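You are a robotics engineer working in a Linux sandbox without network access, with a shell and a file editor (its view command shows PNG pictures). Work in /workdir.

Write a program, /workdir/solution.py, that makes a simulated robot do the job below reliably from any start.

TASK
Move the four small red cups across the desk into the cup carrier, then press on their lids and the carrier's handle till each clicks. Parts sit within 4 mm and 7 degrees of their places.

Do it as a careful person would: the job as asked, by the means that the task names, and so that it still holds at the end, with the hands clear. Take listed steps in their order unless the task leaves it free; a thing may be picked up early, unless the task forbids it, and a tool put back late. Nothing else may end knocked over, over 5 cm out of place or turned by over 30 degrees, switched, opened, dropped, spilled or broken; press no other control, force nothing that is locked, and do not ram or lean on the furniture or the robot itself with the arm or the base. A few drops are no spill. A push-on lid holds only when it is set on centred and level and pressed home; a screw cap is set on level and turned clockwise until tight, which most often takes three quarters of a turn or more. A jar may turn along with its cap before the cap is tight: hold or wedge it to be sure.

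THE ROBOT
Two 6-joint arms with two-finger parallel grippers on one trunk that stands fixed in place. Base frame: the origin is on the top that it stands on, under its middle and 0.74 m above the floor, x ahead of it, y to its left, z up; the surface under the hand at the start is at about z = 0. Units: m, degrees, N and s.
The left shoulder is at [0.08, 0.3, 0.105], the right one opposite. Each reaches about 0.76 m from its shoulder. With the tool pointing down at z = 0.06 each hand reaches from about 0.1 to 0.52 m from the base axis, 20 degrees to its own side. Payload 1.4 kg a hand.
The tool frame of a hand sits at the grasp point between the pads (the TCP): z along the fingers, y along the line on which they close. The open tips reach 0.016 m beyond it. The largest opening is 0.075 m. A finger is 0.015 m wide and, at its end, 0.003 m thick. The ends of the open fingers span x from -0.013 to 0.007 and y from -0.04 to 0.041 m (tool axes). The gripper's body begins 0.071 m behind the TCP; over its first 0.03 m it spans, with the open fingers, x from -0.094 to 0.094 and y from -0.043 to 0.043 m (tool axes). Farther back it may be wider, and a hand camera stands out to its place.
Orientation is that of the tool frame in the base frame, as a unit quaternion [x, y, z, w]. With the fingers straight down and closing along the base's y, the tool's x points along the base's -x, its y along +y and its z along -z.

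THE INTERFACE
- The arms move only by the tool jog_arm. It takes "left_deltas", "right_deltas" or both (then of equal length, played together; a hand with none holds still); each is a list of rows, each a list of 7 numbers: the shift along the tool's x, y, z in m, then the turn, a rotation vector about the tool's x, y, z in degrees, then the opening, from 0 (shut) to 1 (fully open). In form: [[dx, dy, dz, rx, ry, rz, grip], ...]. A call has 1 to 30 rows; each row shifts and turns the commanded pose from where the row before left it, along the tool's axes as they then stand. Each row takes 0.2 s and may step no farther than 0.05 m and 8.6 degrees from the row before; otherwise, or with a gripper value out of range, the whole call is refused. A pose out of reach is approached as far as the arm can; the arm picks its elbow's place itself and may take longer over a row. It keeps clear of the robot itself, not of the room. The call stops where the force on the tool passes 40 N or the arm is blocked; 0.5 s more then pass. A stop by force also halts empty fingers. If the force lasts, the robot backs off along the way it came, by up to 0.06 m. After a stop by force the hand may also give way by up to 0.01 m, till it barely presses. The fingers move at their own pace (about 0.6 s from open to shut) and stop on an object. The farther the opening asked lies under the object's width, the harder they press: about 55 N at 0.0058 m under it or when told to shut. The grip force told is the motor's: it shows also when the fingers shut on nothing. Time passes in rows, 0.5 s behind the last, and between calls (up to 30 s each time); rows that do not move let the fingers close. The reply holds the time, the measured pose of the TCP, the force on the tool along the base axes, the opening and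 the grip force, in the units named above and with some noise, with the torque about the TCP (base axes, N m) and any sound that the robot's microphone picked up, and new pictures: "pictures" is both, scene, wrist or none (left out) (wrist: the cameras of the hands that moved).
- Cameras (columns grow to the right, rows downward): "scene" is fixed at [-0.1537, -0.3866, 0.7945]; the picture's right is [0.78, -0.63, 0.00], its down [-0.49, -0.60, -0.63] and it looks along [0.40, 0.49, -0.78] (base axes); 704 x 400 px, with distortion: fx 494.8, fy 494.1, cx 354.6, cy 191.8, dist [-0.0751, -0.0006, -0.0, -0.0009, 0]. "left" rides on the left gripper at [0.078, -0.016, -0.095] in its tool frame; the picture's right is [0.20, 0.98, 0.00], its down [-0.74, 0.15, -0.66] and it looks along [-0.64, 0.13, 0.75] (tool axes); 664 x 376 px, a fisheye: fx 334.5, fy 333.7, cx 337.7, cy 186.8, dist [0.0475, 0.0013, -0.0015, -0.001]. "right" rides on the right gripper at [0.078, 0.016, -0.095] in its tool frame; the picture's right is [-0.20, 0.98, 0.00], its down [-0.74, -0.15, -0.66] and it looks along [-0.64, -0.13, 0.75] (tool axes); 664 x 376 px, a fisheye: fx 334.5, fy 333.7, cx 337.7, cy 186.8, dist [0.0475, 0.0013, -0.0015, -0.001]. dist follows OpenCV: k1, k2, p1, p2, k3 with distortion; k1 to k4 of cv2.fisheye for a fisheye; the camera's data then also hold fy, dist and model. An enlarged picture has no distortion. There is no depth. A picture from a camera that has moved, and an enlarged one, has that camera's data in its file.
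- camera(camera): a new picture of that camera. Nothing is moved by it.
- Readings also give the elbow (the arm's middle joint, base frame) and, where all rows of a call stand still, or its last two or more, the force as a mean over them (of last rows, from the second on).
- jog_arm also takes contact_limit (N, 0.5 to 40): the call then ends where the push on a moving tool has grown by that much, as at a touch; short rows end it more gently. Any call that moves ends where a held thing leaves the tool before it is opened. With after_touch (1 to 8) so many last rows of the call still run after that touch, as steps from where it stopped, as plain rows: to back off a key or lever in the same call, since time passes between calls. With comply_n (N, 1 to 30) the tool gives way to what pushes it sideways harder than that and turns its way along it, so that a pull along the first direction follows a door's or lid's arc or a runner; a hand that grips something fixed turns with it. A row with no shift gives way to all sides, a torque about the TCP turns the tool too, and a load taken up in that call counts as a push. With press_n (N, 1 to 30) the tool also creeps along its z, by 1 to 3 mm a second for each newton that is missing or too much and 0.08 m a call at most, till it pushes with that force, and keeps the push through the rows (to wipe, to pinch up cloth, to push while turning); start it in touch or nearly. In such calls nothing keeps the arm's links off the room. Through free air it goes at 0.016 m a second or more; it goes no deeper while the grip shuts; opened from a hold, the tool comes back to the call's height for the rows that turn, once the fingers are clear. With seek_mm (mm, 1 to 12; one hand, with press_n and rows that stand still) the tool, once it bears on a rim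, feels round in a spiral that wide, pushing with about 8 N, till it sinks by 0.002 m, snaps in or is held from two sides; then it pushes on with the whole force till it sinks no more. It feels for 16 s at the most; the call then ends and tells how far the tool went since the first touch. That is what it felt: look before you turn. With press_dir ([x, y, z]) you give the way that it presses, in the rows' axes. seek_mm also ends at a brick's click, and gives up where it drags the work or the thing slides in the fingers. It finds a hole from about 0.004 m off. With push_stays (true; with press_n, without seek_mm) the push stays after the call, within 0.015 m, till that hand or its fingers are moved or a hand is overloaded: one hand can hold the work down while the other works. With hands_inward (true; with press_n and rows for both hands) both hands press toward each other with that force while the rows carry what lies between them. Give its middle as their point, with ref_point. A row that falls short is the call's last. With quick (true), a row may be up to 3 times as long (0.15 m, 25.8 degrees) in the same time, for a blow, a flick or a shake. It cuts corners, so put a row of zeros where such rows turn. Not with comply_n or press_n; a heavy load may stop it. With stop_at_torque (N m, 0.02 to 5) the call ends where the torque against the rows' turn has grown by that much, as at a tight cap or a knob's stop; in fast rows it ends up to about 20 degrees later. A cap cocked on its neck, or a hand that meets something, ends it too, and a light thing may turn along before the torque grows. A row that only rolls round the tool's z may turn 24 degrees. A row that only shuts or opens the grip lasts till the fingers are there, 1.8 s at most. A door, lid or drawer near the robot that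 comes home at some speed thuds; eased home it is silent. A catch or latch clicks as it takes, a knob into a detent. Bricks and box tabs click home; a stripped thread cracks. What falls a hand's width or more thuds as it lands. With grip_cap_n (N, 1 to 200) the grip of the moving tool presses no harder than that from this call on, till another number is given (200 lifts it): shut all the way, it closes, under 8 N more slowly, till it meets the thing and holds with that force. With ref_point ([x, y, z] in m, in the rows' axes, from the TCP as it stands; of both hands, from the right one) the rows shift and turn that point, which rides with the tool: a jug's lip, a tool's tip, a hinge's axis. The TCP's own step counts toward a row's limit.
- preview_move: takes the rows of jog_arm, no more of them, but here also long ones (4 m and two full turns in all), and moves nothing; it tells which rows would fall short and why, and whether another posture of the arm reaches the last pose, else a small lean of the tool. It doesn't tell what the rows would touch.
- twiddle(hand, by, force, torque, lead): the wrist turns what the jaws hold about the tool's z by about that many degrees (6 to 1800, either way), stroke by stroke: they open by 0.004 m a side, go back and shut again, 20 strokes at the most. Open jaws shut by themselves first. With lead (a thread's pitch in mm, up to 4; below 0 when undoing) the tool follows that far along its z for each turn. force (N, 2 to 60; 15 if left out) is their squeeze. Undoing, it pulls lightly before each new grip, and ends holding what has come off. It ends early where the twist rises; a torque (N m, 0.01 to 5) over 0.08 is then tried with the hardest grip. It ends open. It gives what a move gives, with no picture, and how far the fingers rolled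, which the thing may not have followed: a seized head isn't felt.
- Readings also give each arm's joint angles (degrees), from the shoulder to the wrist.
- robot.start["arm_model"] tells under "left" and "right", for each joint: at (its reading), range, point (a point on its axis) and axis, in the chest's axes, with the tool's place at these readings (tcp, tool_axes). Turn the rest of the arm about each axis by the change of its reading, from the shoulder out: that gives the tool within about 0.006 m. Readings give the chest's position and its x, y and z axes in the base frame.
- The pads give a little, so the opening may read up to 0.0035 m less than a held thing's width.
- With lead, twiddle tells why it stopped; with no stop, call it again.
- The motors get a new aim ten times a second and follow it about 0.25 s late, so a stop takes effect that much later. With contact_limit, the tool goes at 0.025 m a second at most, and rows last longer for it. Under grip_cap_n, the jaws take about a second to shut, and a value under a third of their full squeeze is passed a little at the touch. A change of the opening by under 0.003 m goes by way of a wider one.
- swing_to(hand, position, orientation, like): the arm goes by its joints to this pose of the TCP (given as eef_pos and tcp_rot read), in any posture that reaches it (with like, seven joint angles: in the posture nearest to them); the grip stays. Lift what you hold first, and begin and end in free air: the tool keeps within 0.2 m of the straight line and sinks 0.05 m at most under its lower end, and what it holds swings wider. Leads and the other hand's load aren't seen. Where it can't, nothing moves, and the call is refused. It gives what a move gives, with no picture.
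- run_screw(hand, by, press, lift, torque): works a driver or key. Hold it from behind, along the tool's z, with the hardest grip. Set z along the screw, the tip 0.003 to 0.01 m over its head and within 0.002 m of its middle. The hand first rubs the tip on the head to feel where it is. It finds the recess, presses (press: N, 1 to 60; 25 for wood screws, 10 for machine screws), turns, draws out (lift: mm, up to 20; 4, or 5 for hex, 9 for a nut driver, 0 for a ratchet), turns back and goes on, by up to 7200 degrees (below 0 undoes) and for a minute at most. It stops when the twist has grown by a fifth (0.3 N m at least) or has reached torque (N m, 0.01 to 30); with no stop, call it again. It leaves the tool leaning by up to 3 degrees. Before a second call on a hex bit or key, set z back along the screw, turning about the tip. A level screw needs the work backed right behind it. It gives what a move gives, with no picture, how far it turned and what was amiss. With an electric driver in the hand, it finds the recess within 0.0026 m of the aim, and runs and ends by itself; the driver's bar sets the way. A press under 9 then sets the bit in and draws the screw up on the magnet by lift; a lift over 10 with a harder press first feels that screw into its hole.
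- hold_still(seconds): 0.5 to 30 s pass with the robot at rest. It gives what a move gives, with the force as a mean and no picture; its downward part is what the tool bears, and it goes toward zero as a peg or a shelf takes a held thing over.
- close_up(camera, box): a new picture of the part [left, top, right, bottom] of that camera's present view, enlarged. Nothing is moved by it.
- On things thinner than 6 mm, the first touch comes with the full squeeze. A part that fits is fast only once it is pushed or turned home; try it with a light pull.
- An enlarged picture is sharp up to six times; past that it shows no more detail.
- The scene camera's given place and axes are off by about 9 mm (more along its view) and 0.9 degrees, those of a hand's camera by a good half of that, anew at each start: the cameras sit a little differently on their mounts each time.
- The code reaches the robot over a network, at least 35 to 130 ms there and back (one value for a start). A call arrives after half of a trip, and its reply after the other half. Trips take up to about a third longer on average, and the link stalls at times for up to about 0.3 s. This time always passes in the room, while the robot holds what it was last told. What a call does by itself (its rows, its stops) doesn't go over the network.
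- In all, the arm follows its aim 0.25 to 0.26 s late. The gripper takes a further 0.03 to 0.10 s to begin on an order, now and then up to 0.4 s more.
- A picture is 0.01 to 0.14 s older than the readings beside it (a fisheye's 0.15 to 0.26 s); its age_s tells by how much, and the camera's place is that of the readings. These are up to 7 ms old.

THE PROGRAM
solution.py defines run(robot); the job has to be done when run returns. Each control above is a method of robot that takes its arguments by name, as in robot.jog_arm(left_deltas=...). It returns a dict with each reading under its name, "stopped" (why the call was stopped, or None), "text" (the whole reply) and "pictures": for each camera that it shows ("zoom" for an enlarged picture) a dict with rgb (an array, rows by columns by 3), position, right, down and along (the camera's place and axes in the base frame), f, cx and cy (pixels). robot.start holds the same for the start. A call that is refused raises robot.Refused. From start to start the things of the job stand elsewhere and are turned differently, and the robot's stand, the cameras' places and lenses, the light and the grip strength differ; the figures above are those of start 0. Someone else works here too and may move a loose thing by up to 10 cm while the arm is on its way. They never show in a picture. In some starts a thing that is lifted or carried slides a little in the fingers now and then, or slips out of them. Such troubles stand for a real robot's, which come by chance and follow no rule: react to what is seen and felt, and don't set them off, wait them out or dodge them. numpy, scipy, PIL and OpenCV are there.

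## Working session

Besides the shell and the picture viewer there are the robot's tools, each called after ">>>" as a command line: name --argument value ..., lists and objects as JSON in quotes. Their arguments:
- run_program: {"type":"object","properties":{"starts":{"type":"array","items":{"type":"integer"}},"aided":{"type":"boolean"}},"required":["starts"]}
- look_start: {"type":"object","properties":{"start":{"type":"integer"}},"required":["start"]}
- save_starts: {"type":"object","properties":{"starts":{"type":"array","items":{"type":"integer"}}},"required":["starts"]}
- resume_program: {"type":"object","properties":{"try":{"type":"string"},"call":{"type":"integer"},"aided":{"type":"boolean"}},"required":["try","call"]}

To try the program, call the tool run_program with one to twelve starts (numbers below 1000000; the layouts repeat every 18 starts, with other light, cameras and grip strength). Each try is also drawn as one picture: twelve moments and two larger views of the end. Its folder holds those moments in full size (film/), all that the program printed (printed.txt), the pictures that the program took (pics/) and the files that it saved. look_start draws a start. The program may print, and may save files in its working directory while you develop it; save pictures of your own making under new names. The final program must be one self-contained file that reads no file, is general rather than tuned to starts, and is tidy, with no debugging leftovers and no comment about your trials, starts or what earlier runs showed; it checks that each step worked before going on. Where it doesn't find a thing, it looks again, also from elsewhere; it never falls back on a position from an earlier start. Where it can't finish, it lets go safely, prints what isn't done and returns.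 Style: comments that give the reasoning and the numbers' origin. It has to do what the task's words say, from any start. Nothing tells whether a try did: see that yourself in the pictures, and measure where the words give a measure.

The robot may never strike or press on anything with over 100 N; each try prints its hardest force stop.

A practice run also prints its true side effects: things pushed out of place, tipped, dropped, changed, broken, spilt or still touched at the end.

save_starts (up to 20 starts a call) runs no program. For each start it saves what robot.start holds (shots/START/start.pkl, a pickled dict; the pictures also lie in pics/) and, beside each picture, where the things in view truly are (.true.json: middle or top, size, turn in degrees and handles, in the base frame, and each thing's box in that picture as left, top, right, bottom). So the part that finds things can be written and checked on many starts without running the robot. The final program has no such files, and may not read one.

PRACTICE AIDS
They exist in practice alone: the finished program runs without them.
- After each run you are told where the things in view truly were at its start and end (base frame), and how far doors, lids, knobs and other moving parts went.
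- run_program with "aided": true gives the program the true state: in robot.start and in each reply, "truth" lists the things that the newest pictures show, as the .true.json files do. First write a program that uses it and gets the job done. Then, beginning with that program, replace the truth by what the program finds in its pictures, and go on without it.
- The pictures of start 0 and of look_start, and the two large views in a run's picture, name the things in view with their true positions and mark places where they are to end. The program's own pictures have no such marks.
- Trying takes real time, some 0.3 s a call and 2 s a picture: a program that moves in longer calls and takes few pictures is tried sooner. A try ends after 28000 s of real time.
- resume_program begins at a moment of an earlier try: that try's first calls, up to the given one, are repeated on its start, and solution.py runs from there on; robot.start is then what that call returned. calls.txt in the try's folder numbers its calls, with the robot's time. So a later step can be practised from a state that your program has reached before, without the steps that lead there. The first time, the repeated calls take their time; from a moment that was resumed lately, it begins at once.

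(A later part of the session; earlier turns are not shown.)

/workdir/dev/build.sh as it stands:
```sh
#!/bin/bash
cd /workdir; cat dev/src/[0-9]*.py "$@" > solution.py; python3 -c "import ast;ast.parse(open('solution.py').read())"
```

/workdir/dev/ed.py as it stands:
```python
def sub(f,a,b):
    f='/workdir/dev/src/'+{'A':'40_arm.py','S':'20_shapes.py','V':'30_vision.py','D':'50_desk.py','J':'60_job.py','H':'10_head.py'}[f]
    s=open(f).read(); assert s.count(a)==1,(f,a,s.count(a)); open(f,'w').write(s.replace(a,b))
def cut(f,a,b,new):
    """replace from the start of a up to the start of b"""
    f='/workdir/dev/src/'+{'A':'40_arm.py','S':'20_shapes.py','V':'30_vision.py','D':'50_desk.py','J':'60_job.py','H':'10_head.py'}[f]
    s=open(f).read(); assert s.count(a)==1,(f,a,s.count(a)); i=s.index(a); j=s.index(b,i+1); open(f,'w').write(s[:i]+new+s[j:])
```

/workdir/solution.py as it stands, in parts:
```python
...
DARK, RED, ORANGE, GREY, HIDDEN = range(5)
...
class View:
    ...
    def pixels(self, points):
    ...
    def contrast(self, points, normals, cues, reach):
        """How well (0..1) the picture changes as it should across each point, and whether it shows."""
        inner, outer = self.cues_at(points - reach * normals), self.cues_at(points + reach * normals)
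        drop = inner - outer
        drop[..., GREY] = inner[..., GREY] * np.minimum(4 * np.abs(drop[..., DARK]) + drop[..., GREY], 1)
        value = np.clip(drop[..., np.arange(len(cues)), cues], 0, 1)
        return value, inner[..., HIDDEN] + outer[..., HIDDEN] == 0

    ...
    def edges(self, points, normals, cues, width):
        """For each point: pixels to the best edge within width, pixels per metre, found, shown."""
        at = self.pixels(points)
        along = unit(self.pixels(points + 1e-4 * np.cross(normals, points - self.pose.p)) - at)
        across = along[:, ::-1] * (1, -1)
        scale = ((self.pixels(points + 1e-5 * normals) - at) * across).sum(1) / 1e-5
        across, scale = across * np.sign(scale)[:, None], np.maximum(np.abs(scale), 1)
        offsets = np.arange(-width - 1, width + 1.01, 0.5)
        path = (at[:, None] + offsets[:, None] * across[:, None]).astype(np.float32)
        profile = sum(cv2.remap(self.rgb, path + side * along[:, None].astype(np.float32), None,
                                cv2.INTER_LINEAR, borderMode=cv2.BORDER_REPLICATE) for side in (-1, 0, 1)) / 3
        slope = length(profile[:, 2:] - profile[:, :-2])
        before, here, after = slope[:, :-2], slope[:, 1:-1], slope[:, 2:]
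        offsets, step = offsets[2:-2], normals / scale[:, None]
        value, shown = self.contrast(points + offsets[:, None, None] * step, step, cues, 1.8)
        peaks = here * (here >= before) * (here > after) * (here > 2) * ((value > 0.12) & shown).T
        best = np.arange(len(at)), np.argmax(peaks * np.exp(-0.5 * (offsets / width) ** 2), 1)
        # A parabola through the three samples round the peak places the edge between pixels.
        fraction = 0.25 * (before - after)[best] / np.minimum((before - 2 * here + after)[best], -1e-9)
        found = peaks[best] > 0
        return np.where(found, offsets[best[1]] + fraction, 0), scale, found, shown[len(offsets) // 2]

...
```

```bash
cd /workdir/dev; wc src/*; head -c 29000 src/60_job.py
```

```text
   88   344  2605 src/10_head.py
  238  1694 11858 src/20_shapes.py
  157  1242  9803 src/30_vision.py
  275  2000 16710 src/40_arm.py
  178  1386 10119 src/50_desk.py
  505  3190 26434 src/60_job.py
 1441  9856 77529 total
# ----------------------------------------------------------------------------------------- job

class Job:
    high = 0.18                                # the fingertips pass over the handle, the tallest thing
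    patience = 20                              # setbacks before the job is given up
    tries = 4                                  # misses at a seat before the part is grasped anew

    def __init__(self, robot):
        self.robot, self.desk = robot, Desk()
        self.left, self.right = Arm(robot, 'left'), Arm(robot, 'right')
        self.arm = self.left                   # the arm at work; the other one waits at its side
        self.origin, self.seat = None, None    # where its load comes from, and where it is to go
        self.misses = 0                        # how often that load has not gone in
        self.visits = []                       # which arm went for a thing, and where

    # Looking about.

    def lookout(self, bearing, aside=0, radius=0.18):
        """A high pose from where the camera sees outward; the bearing counts toward the other arm."""
        way = -DEG if self.arm is self.left else DEG
        p = self.arm.base + radius * turn(bearing * way * Z) @ X + self.high * Z
        return Pose(p, pointing((bearing + aside) * way, 10 * DEG))

    def go(self, goal):
        self.arm.move(*self.desk.route(self.arm, goal))

    def park(self):
        self.go(self.lookout(-25, radius=0.22))

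    def use(self, arm):
        """Makes this the arm at work."""
        if arm is not self.arm:
            self.park()
            self.arm = arm
        if not arm.awake:
            self.wake()

    def wake(self):
        """Looks round, and calibrates the camera by its fingers and the joints by the carrier."""
        arm, desk, snapshots, sightings = self.arm, self.desk, [], []
        for bearing in (-20, 10, 40) if arm is self.left else (-10, 20, 50):
            self.go(self.lookout(bearing))
            arm.wait(1)
            snapshots.append(arm.snapshot())
        arm.calibrate(snapshots)
        seen = place = self.find_carrier()
        # Sightings from far and near, and with the hand turned, tell the joints' errors apart.
        snapshots.insert(0, arm.snapshot())
        for aside in (-35, 35):
            self.go(self.vantage(seen(desk.carrier.height * Z), self.high, aside))
            snapshots.append(arm.snapshot())
        # The arms' readings differ by a centimetre or two; much more means that the carrier was moved.
        known = desk.at is not None and length((seen.p - desk.at.p)[:2]) < 0.04
        for snapshot in snapshots[:1] + snapshots[:0:-1]:
            view = arm.view(snapshot)
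            found = view.fit(desk.carrier, place, (0.01, 0.01, 0.01, 0.03, 0.03, 0.04), 0.022)
            if found.support > desk.carrier.support and found.seen > 0.3:
                sightings.append((snapshot, view.pose.inverse() @ found))
                place = arm.anchor(sightings, desk.at if known else seen, known)
        if not sightings:
            raise Setback('the carrier is not where it was')
        desk.at = place
        desk.home = desk.at.p if desk.home is None else desk.home
        for snapshot in snapshots[1:]:
            desk.note_all(arm.view(snapshot))
        arm.awake = True

    def find_carrier(self):
        """The carrier's pose as seen from here, or else from one lookout after another."""
        desk = self.desk
        yaws = np.arange(-45, 45, 6) * DEG + (heading(desk.at.R[:, 0]) if desk.at else 0)
        for place in (None, (20,), (45,), (65,), (40, 0, 0.26), (10, 0, 0.26)):
            if place:
                self.go(self.lookout(*place))
            view = self.arm.view()
            # A wrist that is off by 4 degrees makes it seem 0.018 m higher or lower.
            for rise in (0, -0.018, 0.018):
                for pose in view.find(desk.carrier, (0.1, 0.52, -0.2, 0.42), MAT + rise, yaws):
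                    # The plate looks the same every quarter turn; only the slot tells which way it lies.
                    slot = grid((-0.0055, 0.0055), (0,), (desk.carrier.height,))
                    quarters = [pose, pose @ Pose(R=turn(np.pi / 2 * Z))][:1 if desk.at else 2]
                    return max(quarters, key=lambda quarter: view.cues_at(quarter(slot))[:, DARK].sum())
        raise Failed('the carrier was not found')

    def track(self, view, search):
        """Measures the carrier anew; tells whether it was about where it had been."""
        desk = self.desk
        seen = view.fit(desk.carrier, desk.at, (0.006, 0.006, 0.005, 0.012, 0.012, 0.025), search)
        if seen.support > 0.45:
            desk.at = seen
        return seen.support > 0.45

    def survey(self):
        """Lifts both hands over everything, parks the right one, and finds the things of the job."""
        for arm in (self.left, self.right):
            arm.move(arm.pose.moved((self.high - arm.pose.p[2]) * Z - 0.02 * X))
        self.arm = self.right
        self.use(self.left)
        self.glance()
        # The tall things must be known before a hand goes low.
        self.look_for(CUP)
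        self.look_for(HANDLE)

    def glance(self):
        """Adds what the fixed camera shows; the carrier in its picture tells how far off it sits."""
        desk, picture = self.desk, self.robot.start['pictures']['scene']
        corners = View(picture, camera_pose(picture)).pixels(grid(desk.area[:2], desk.area[2:], (0, 0.1)))
        size = picture['rgb'].shape[1::-1]
        box = np.r_[np.clip(corners.min(0), 0, size), np.clip(corners.max(0), 0, size)]
        picture = self.robot.close_up(camera='scene', box=[int(side) for side in box])['pictures']['zoom']
        view = View(picture, camera_pose(picture))
        seen = view.fit(desk.carrier, desk.at, (0.02, 0.02, 0.015, 0.012, 0.012, 0.02), 0.045)
        if seen.support > 0.55:
            view.pose = desk.at @ seen.inverse() @ view.pose
            desk.note_all(view, trusted=False)

    def look_for(self, shape):
        """Looks from one place after another, until a loose thing is known for each of the shape's seats."""
        left, right, desk = self.left, self.right, self.desk
        # The last ones look across, at what stands close to the arm's foot or in the hand's shadow.
        places = [(left, 40), (left, 0), (left, 70), (left, -35), (right, 50), (right, 15), (right, 80),
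                  (left, -30, 80, 0.25), (left, 30, -80, 0.25), (left, 35, 70, 0.3)]
        for arm, *place in places:
            if not desk.lacks(shape):
                return
            self.use(arm)
            self.go(self.lookout(*place))
            desk.note_all(arm.view())
            if desk.lacks(shape):
                self.glance()
        if not desk.loose[shape]:
            raise Failed(f'no loose {shape.name} was found')

    def vantage(self, point, height, aside=0):
        """A pose at this height from where the point shows in the free part of the picture."""
        arm, poses = self.arm, []
        yaw = arm.bearing(point) + aside * DEG
        for back in np.arange(0, 0.2, 0.008):
            pose = Pose(point * (1, 1, 0) - back * turn(yaw * Z) @ X + height * Z, pointing(yaw, 10 * DEG))
            if poses and length((pose.p - arm.base)[:2]) < 0.17:
                break
            with suppress(Setback):
                poses.append(arm.reachable(pose)[0])
                # The picture begins 9 degrees off the tool's z axis, and the fingers begin at 35.
                if swing(Z, unit((poses[-1].inverse()(point) - arm.mount.p) * (1, 0, 1)))[1] < -24 * DEG:
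                    break
        if not poses:
            raise Setback(f'the {arm.side} hand cannot look at {point.round(3)}')
        return poses[-1]

    def look_at(self, point, height, aside=0):
        """The view of a point from this height, or from as much higher as keeps the hand 0.015 m clear."""
        for level in np.arange(height, max(height, self.high) + 0.01, 0.015):
            pose = self.vantage(point, level, aside)
            if self.desk.clearance(pose(self.arm.cloud(self.arm.gap))) > 0.015:
                break
        self.go(pose)
        return self.arm.view()

    def sits(self, view, seat):
        """Whether the view shows the seat's part at its place, to within the task's 4 mm and 7 degrees."""
        place = self.desk.at @ Pose(seat.place)
        seen = view.fit(seat.shape, place, [0.003] * 3 + [0.06] * 3, 0.004)
        # A bare rim has nearly a lid's outline, but not its colour.
        return (seen.support > 0.45 and length(seen.p - place.p) < 0.004 and length(seen.less(place)[3:]) < 7 * DEG
                and (seat.shape is not LID or view.coloured(LID, seen)))

    def review(self):
        """Looks down on the carrier, and corrects the list of what sits in it or has fallen on it."""
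        desk, seats = self.desk, self.desk.carrier.seats
        height = self.high + 0.03 + 0.02 * (self.arm.load is HANDLE)
        view = self.look_at(desk.at(0.065 * Z), height)
        if not self.track(view, 0.014):
            desk.at = self.find_carrier()
            view = self.look_at(desk.at(0.065 * Z), height)
            self.track(view, 0.014)
        if self.arm.load:
            return
        # A part that had been seated counts as gone only if it fails to show from other sides too.
        shown = {seat for seat in seats if self.sits(view, seat)}
        for aside in (-35, 35):
            # Under a lid a cup hardly shows.
            shown |= {cup for cup, lid in zip(seats[:4], seats[4:]) if lid in shown}
            if doubtful := [seat for seat in seats if seat.filled and seat not in shown]:
                view = self.look_at(desk.at(0.065 * Z), height, aside)
                self.track(view, 0.014)
                shown |= {seat for seat in doubtful if self.sits(view, seat)}
        # Only a click fills a seat for a lid or the handle.
        for seat in seats[4:]:
            seat.filled &= seat in shown
        plate, fallen = around(desk.at.p, desk.carrier.radius), []
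        if desk.carrier.empty(LID) and not desk.carrier.empty(CUP):
            fallen = desk.note(view, LID, plate, desk.at.p[2] + CUP.height)
        # A cup needs no click, and may be hidden by a lid that has fallen on it.
        for seat in seats[:4]:
            seat.filled = seat in shown or bool(fallen)
        desk.note_all(view)
        if desk.lacks(CUP):
            desk.note(view, CUP, plate, desk.at.p[2] + desk.carrier.height)

    # Taking.

    def choose(self, shape):
        """Which arm takes which loose thing to which seat."""
        desk, seats, options = self.desk, self.desk.carrier.empty(shape), []
        # The left arm reaches every seat. It fills the far holes first, so that it never reaches over a cup,
        # and leaves the lids near the right arm for last.
        away = self.left.base if shape is CUP else self.right.base
        far = max(seats, key=lambda seat: length(desk.at(seat.place) - away))
        near = min(seats, key=lambda seat: length(desk.at(seat.place) - self.right.base))
        for thing in desk.loose[shape]:
            # Each visit in vain makes another thing or the other arm likelier; changing arms costs about as much.
            left, right = (next(desk.grasps(arm, thing, seat), [np.inf])[0] + 2 * (arm is self.right)
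                           + 2 * sum(other is arm and length(place - thing.p) < 0.03 for other, place in self.visits)
                           for arm, seat in ((self.left, far), (self.right, near)))
            # What has fallen on the carrier goes first; then the right arm, which reaches only the near seats.
            haste = 50 * (thing.p[2] > desk.carrier.height)
            if right < left:
                options.append((right - haste - 10 - 10 * (left == np.inf), self.right, thing, near))
            elif left < np.inf:
                options.append((left - haste + 10 * length(thing.p - self.left.base), self.left, thing, far))
        if not options:
            desk.loose[shape] = []
            raise Setback(f'no {shape.name} is within reach')
        _, arm, thing, seat = min(options, key=lambda option: option[0])
        self.visits.append((arm, thing.p))
        return arm, thing, seat

    def fetch(self, shape):
        """Chooses a loose thing, looks at it from close by, and picks it up."""
        desk = self.desk
        if not desk.loose[shape]:
            self.look_for(shape)
        arm, thing, self.seat = self.choose(shape)
        self.use(arm)
        view = self.look_at(thing(shape.height / 2 * Z), max(thing.p[2], MAT) + shape.height + 0.06)
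        desk.forget(shape, thing.p)
        found = desk.note(view, shape, around(thing.p, 0.03), thing.p[2])
        desk.note_all(view)
        if not found:
            desk.vacant.append(thing.p)
            raise Setback(f'a {shape.name} is not where it was')
        # From above, a lid that lies aslant looks much like a level one, so the fit begins from slants too.
        slants = LID.lean * np.array([0 * X, X, -X, Y, -Y]) if shape is LID else ()
        fits = [view.fit(LID, found[0].moved(0, slant), [0.005] * 3 + [0.1] * 3, 0.004) for slant in slants]
        thing = max(fits, key=lambda fit: fit.merit + 0.02 * (fit is fits[0]), default=found[0])
        for _, hold in desk.grasps(arm, thing, self.seat):
            if arm.can_follow(leeway(gripping_frame(shape, thing) @ hold)):
                return self.take(shape, thing, hold)
        raise Setback(f"a {shape.name} is out of the {arm.side} hand's reach")

    def follow(self, shape, thing, search):
        """The thing's pose in a new picture."""
        now = self.arm.view().fit(shape, thing, (0.006, 0.006, 0.004, 0.04, 0.04, 0.04), search)
        if now.support < 0.55 * shape.support:
            self.desk.forget(shape, thing.p)
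            raise Setback(f'a {shape.name} is not where it was')
        return now

    def take(self, shape, thing, hold):
        """Brings the open fingers down round the thing in steps, looking before each, and lifts it."""
        arm = self.arm
        over = shape.height + 0.019 - hold.p[2]                    # the rise that puts the tips at its top
        self.desk.tried.append(gripping_frame(shape, thing) @ hold)
        self.go((gripping_frame(shape, thing) @ hold).moved((over + 0.025) * Z))
        thing = self.follow(shape, thing, 0.014)
        arm.settle((gripping_frame(shape, thing) @ hold).moved((over + 0.005) * Z), 0.002)
        thing = self.follow(shape, thing, 0.008)
        # The open fingers leave a lid or a rim 6 mm on either side; the hand is centred to under half of that.
        # The tips stay off the desk while the hand is centred: there they would stick.
        lift = 0.006 * Z * (shape is LID)
        for _ in range(2):
            arm.settle((gripping_frame(shape, thing) @ hold).moved(lift), 0.0014)
            thing = self.follow(shape, thing, 0.005)
            grasp = gripping_frame(shape, thing) @ hold
            if length((grasp.p + lift - arm.pose.p) * (1, 1, 0.5)) < 0.0026:
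                break
        if shape is LID:
            arm.move(grasp.moved(-0.0045 * Z), step=0.006, touch=True)
        arm.held = arm.pose.inverse() @ gripping_frame(shape, thing)
        if shape is not HANDLE:                # a round thing's y axis is taken along the closing line
            arm.held.R = arm.held.R @ turn((heading(arm.held.R[1]) - np.pi / 2) * Z)
        self.origin = arm.pose @ arm.held
        # Under 8 N the fingers close slowly, and do not flick what the first of them meets.
        arm.fingers(0, grip_cap_n=CUP.squeeze)
        arm.fingers(0, grip_cap_n=shape.squeeze)
        self.desk.forget(shape, thing.p)
        if not shape.gaps[0] < arm.gap < shape.gaps[1]:
            raise Setback(f'the fingers did not close on the {shape.name}')
        arm.load = shape
        arm.move(arm.pose.moved(0.028 * Z), step=0.012)
        # If it does not sit as it was meant to, it is set down again at once.
        meant, self.misses = arm.held, self.tries
        self.inspect()
        if shape is not HANDLE and length(arm.held.less(meant)[:5] / (0.008, 0.008, 0.008, 0.2, 0.2)) > 1:
            raise Setback(f'the {shape.name} slid in the fingers')
        self.misses = 0

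    def inspect(self, sunk=0.0):
        """Measures how the load sits in the fingers; returns the view, with the load masked."""
        arm, shape = self.arm, self.arm.load
        snapshot = arm.snapshot()
        view, tool = arm.view(snapshot, loaded=False), arm.pose
        # Between flat pads it stays centred; it can slide along them and swing about the closing line.
        # A lid can also ride up one of them.
        spread = (0.003, 0.002, 0.003, 0.06 if shape is LID else 0.02, 0.06, 0.02)
        model = Squeezed(shape, arm.gap, sunk)
        seen = view.fit(model, tool @ arm.held, spread, 0.005, tool.R)
        if seen.support < 0.65:
            guesses = [(tool @ Pose(R=turn(angle * DEG * Y)) @ arm.held).moved(slide * Z)
                       for angle, slide in grid(range(-30, 31, 6), (-0.016, 0, 0.016))]
            fits = [view.fit(model, guess, spread, 0.012, tool.R) for guess in (seen, *guesses)]
            seen = view.fit(model, max(fits, key=lambda fit: fit.merit), spread, 0, tool.R)
        if seen.support < 0.45 or shape is LID and abs(seen.R[:, 2] @ tool.R[:, 1]) > np.sin(8 * DEG):
            self.misses += 2
            raise Setback(f'the {shape.name} does not sit in the fingers as it should')
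        arm.held = tool.inverse() @ seen
        return arm.view(snapshot)

    # Placing.

    def carry(self, rise):
        """The tool pose at which the load stands square over its seat, turned no more than needed."""
        arm = self.arm
        # Should the pictures mislead, later tries feel round the seat by about the width of its chamfer.
        aside = 0.0018 * turn(self.misses * np.pi / 2 * Z) @ X * (self.misses > 1)
        place, load = self.desk.at @ Pose(self.seat.place + aside + rise * Z), arm.pose @ arm.held
        if arm.load is HANDLE:
            axes = place.R @ turn(np.pi * Z * (place.R[:, 0] @ load.R[:, 0] < 0))
        else:
            axes = turn(swing(load.R[:, 2], place.R[:, 2])) @ load.R
        return Pose(place.p, axes) @ arm.held.inverse()

    def offset(self):
        """Where the load's foot is, from its seat."""
        return self.desk.at.inverse()(self.arm.pose(self.arm.held.p)) - self.seat.place

    def approach(self):
        """Like carry at the seat, with the hand turned about a round load to where it has most room."""
        arm, place, level = self.arm, self.desk.at(self.seat.place), self.carry(0)
        options, cloud = [], arm.cloud(arm.gap + 0.012, loaded=False)
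        for aside in () if arm.load is HANDLE else np.arange(-45, 46, 15):
            spin = turn((arm.bearing(place) + aside * DEG - heading(-level.R[:, 0])) * Z)
            tool = Pose(place + spin @ (level.p - place), spin @ level.R)
            if arm.solve(tool.moved((arm.load.entry + 0.008) * Z)) is not None:
                options.append((abs(aside) / 30 - 1000 * min(self.desk.clearance(tool(cloud), place), 0.012), tool))
        return min(options, key=lambda option: option[0])[1] if options else level

    def align(self):
        """Brings the load's foot down over its seat in stages, looking before each."""
        arm, entry, stages = self.arm, self.arm.load.entry, self.arm.load.stages
        self.go(self.approach().moved((entry + stages[0]) * Z))
        for count in range(1, len(stages) + 4):
            # Lower down, the shadows in the cup would be taken for a lid's own edges.
            view = self.inspect() if arm.load is not LID or count == 1 else arm.view()
            if not self.track(view, 0.014 if count == 1 else 0.005):
                raise Setback('the carrier is not where it was')
            last = count >= len(stages) - 1
            aim = self.carry(entry + stages[min(count, len(stages) - 1)])
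            miss = aim(arm.held.p) - arm.pose(arm.held.p)
            # The joints stick and slip by 0.3 degrees, or 1.3 mm: less than that cannot be made up for.
            if last and length(miss[:2]) < 0.0013 and abs(miss[2]) < 0.008:
                break
            arm.settle(aim, 0.0008 if last else 0.0014, arm.held.p)

    def astray(self):
        """Whether the load has been driven aside, as it is where it rides on the edge of its seat."""
        return length(self.offset()[:2]) > 0.005

    def enter(self):
        """Lowers the handle's tab into its slot, pushing with 10 N at the most; tells whether it went in."""
        for depth in (0.006, 0.009, 0.012, 0.016, 0.017):
            self.arm.move(self.carry(HANDLE.entry - depth), step=0.005, touch=True)
            if self.astray() or self.offset()[2] < HANDLE.entry - 0.005:
                return not self.astray()
        return False

    def lower(self):
        """Lowers a cup into its hole, and on to just over the floor; tells whether it got there."""
        # A cup that is caught slides in the fingers at 3 N, which is lost in the friction: only the camera tells.
        for rise, step in ((CUP.entry - 0.009, 0.005), (0.003, 0.008)):
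            self.arm.move(self.carry(rise), step=step)
            self.track(self.inspect(sunk=CUP.entry - rise), 0.004)
            if self.astray() or self.offset()[2] > rise + 0.007:
                return False
        return True

    def press(self):
        """Presses the load home, harder each time up to about 20 N; tells whether it clicked."""
        arm, clicks = self.arm, self.arm.clicks
        try:
            for depth in (0, 0.008, 0.016, 0.026):
                if arm.clicks == clicks and arm.force[2] < 25 and not self.astray():
                    arm.move(self.carry(-depth), step=0.012 if depth else 0.005, touch=True)
            arm.move(arm.pose)                 # takes the push off, or the hand would lunge when it lets go
        except Setback:
            if arm.clicks == clicks:
                raise
        return arm.clicks > clicks

    def let_go(self, height):
        """Opens the fingers a little, rises to this height, and only there opens them wide."""
        arm = self.arm
        arm.load = None
        # A last step of only a few millimetres would not be made, so it is made at once.
        gap = arm.gap + 0.013 if arm.gap < 0.057 else arm.opening
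        if arm.grip < 1:
            arm.fingers(gap)
        if arm.pose.p[2] < height - 0.01:
            arm.move(arm.pose.moved((height - arm.pose.p[2]) * Z), step=0.015)
        if arm.grip < 1:
            arm.fingers(arm.opening)

    def put(self):
        """Brings the load home, lets go of it, and checks that it stays."""
        shape, seat = self.arm.load, self.seat
        self.align()
        if not (self.lower() if shape is CUP else (shape is LID or self.enter()) and self.press()):
            self.misses += 1
            raise Setback(f'the {shape.name} did not go home')
        seat.filled = True
        self.let_go(self.desk.at(seat.place)[2] + shape.height + 0.04)
        view = self.arm.view()
        if not (self.track(view, 0.006) and self.sits(view, seat)):
            raise Setback(f'the {shape.name} is not seen in its seat')

    def put_back(self):
        """Sets the load down where it was taken from."""
        arm, shape = self.arm, self.arm.load
        self.go((self.origin @ arm.held.inverse()).moved(0.035 * Z))
        with suppress(Setback):
            self.inspect()
        tool = self.origin @ arm.held.inverse()
        arm.settle(tool.moved(0.022 * Z), 0.001, arm.held.p)
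        arm.move(tool.moved(-0.003 * Z), step=0.008, touch=True)
        arm.move(arm.pose)
        self.desk.loose[shape].append(self.origin)
        self.let_go(self.high)

    # The whole job.

    def recover(self):
        """Gets the hand clear after a setback, and finds out how things stand."""
        arm, desk = self.arm, self.desk
        arm.wait(4)                            # fingers that have lost their load shut meanwhile
        if arm.load:
            arm.move(arm.pose.moved(max(arm.load.entry + 0.03 - self.offset()[2], 0.02) * Z), step=0.012)
            # A new grasp may do better; the handle has only the one, and stands badly by itself.
            if self.misses < self.tries or arm.load is HANDLE:
                return self.track(arm.view(), 0.014) or self.review()
            self.put_back()
        self.let_go(self.high)
        if arm.awake:
            desk.note_all(arm.view())
            self.review()
        for seat in desk.carrier.empty()[:1]:
            self.look_for(seat.shape)

    def work(self):
        """Fills the seats in the task's order, and looks them all over at the end."""
        carrier = self.desk.carrier
        while carrier.empty():
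            if not self.arm.load:
                self.fetch(carrier.empty()[0].shape)
            self.put()
            if not carrier.empty():
                self.review()

    def persist(self):
        """Works on through setbacks; returns why it gave up, or None."""
        for setbacks in range(self.patience):
            try:
                if not self.left.awake:
                    self.survey()
                elif setbacks:
                    self.recover()
                return self.work()
            except Failed as failure:
                return failure
            except Exception as setback:       # a refused call or a fit that breaks down is a setback too
                reason = setback
                print(f'Trying again: {setback}.')
        return reason

    def withdraw(self):
        """Leaves the hand empty and clear of the work."""
        for _ in range(3):
            try:
                if self.arm.load:
                    self.put_back()
                self.let_go(self.high)
                return self.park()
            except Exception as setback:
                print(f'While withdrawing: {setback}.')


def run(robot):
    job = Job(robot)
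    reason = job.persist()
    job.withdraw()
    names = [seat.shape.name for seat in job.desk.carrier.empty()]
    if reason:
        print(f'Not done, since {reason}. Not in place: {", ".join(names) or "none known"}.')
    else:
        print('Done: the four cups are in the carrier, and their lids and the handle have clicked home.')
```

```bash
cd /workdir/dev; cp -r src src_v9; python3 - <<'E'
from ed import *
sub('V','''        value, shown = self.contrast(points + offsets[:, None, None] * step, step, cues, 1.8)
''','''        # Colours are read just beyond an edge's blur of under 2 pixels. Orange in the shade is faint, and is
        # washed out by its background for twice as far.
        reach = np.where(cues == ORANGE, 3.4, 1.8)[:, None]
        value, shown = self.contrast(points + offsets[:, None, None] * step, step, cues, reach)
''')
E
./build.sh; diff /workdir/solution.py final_033.py; awk 'length>120' /workdir/solution.py | wc -l
```

```text
411,414c411
<         # Colours are read just beyond an edge's blur of under 2 pixels. Orange in the shade is faint, and is
<         # washed out by its background for twice as far.
<         reach = np.where(cues == ORANGE, 3.4, 1.8)[:, None]
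<         value, shown = self.contrast(points + offsets[:, None, None] * step, step, cues, reach)
---
>         value, shown = self.contrast(points + offsets[:, None, None] * step, step, cues, 1.8)
0
```

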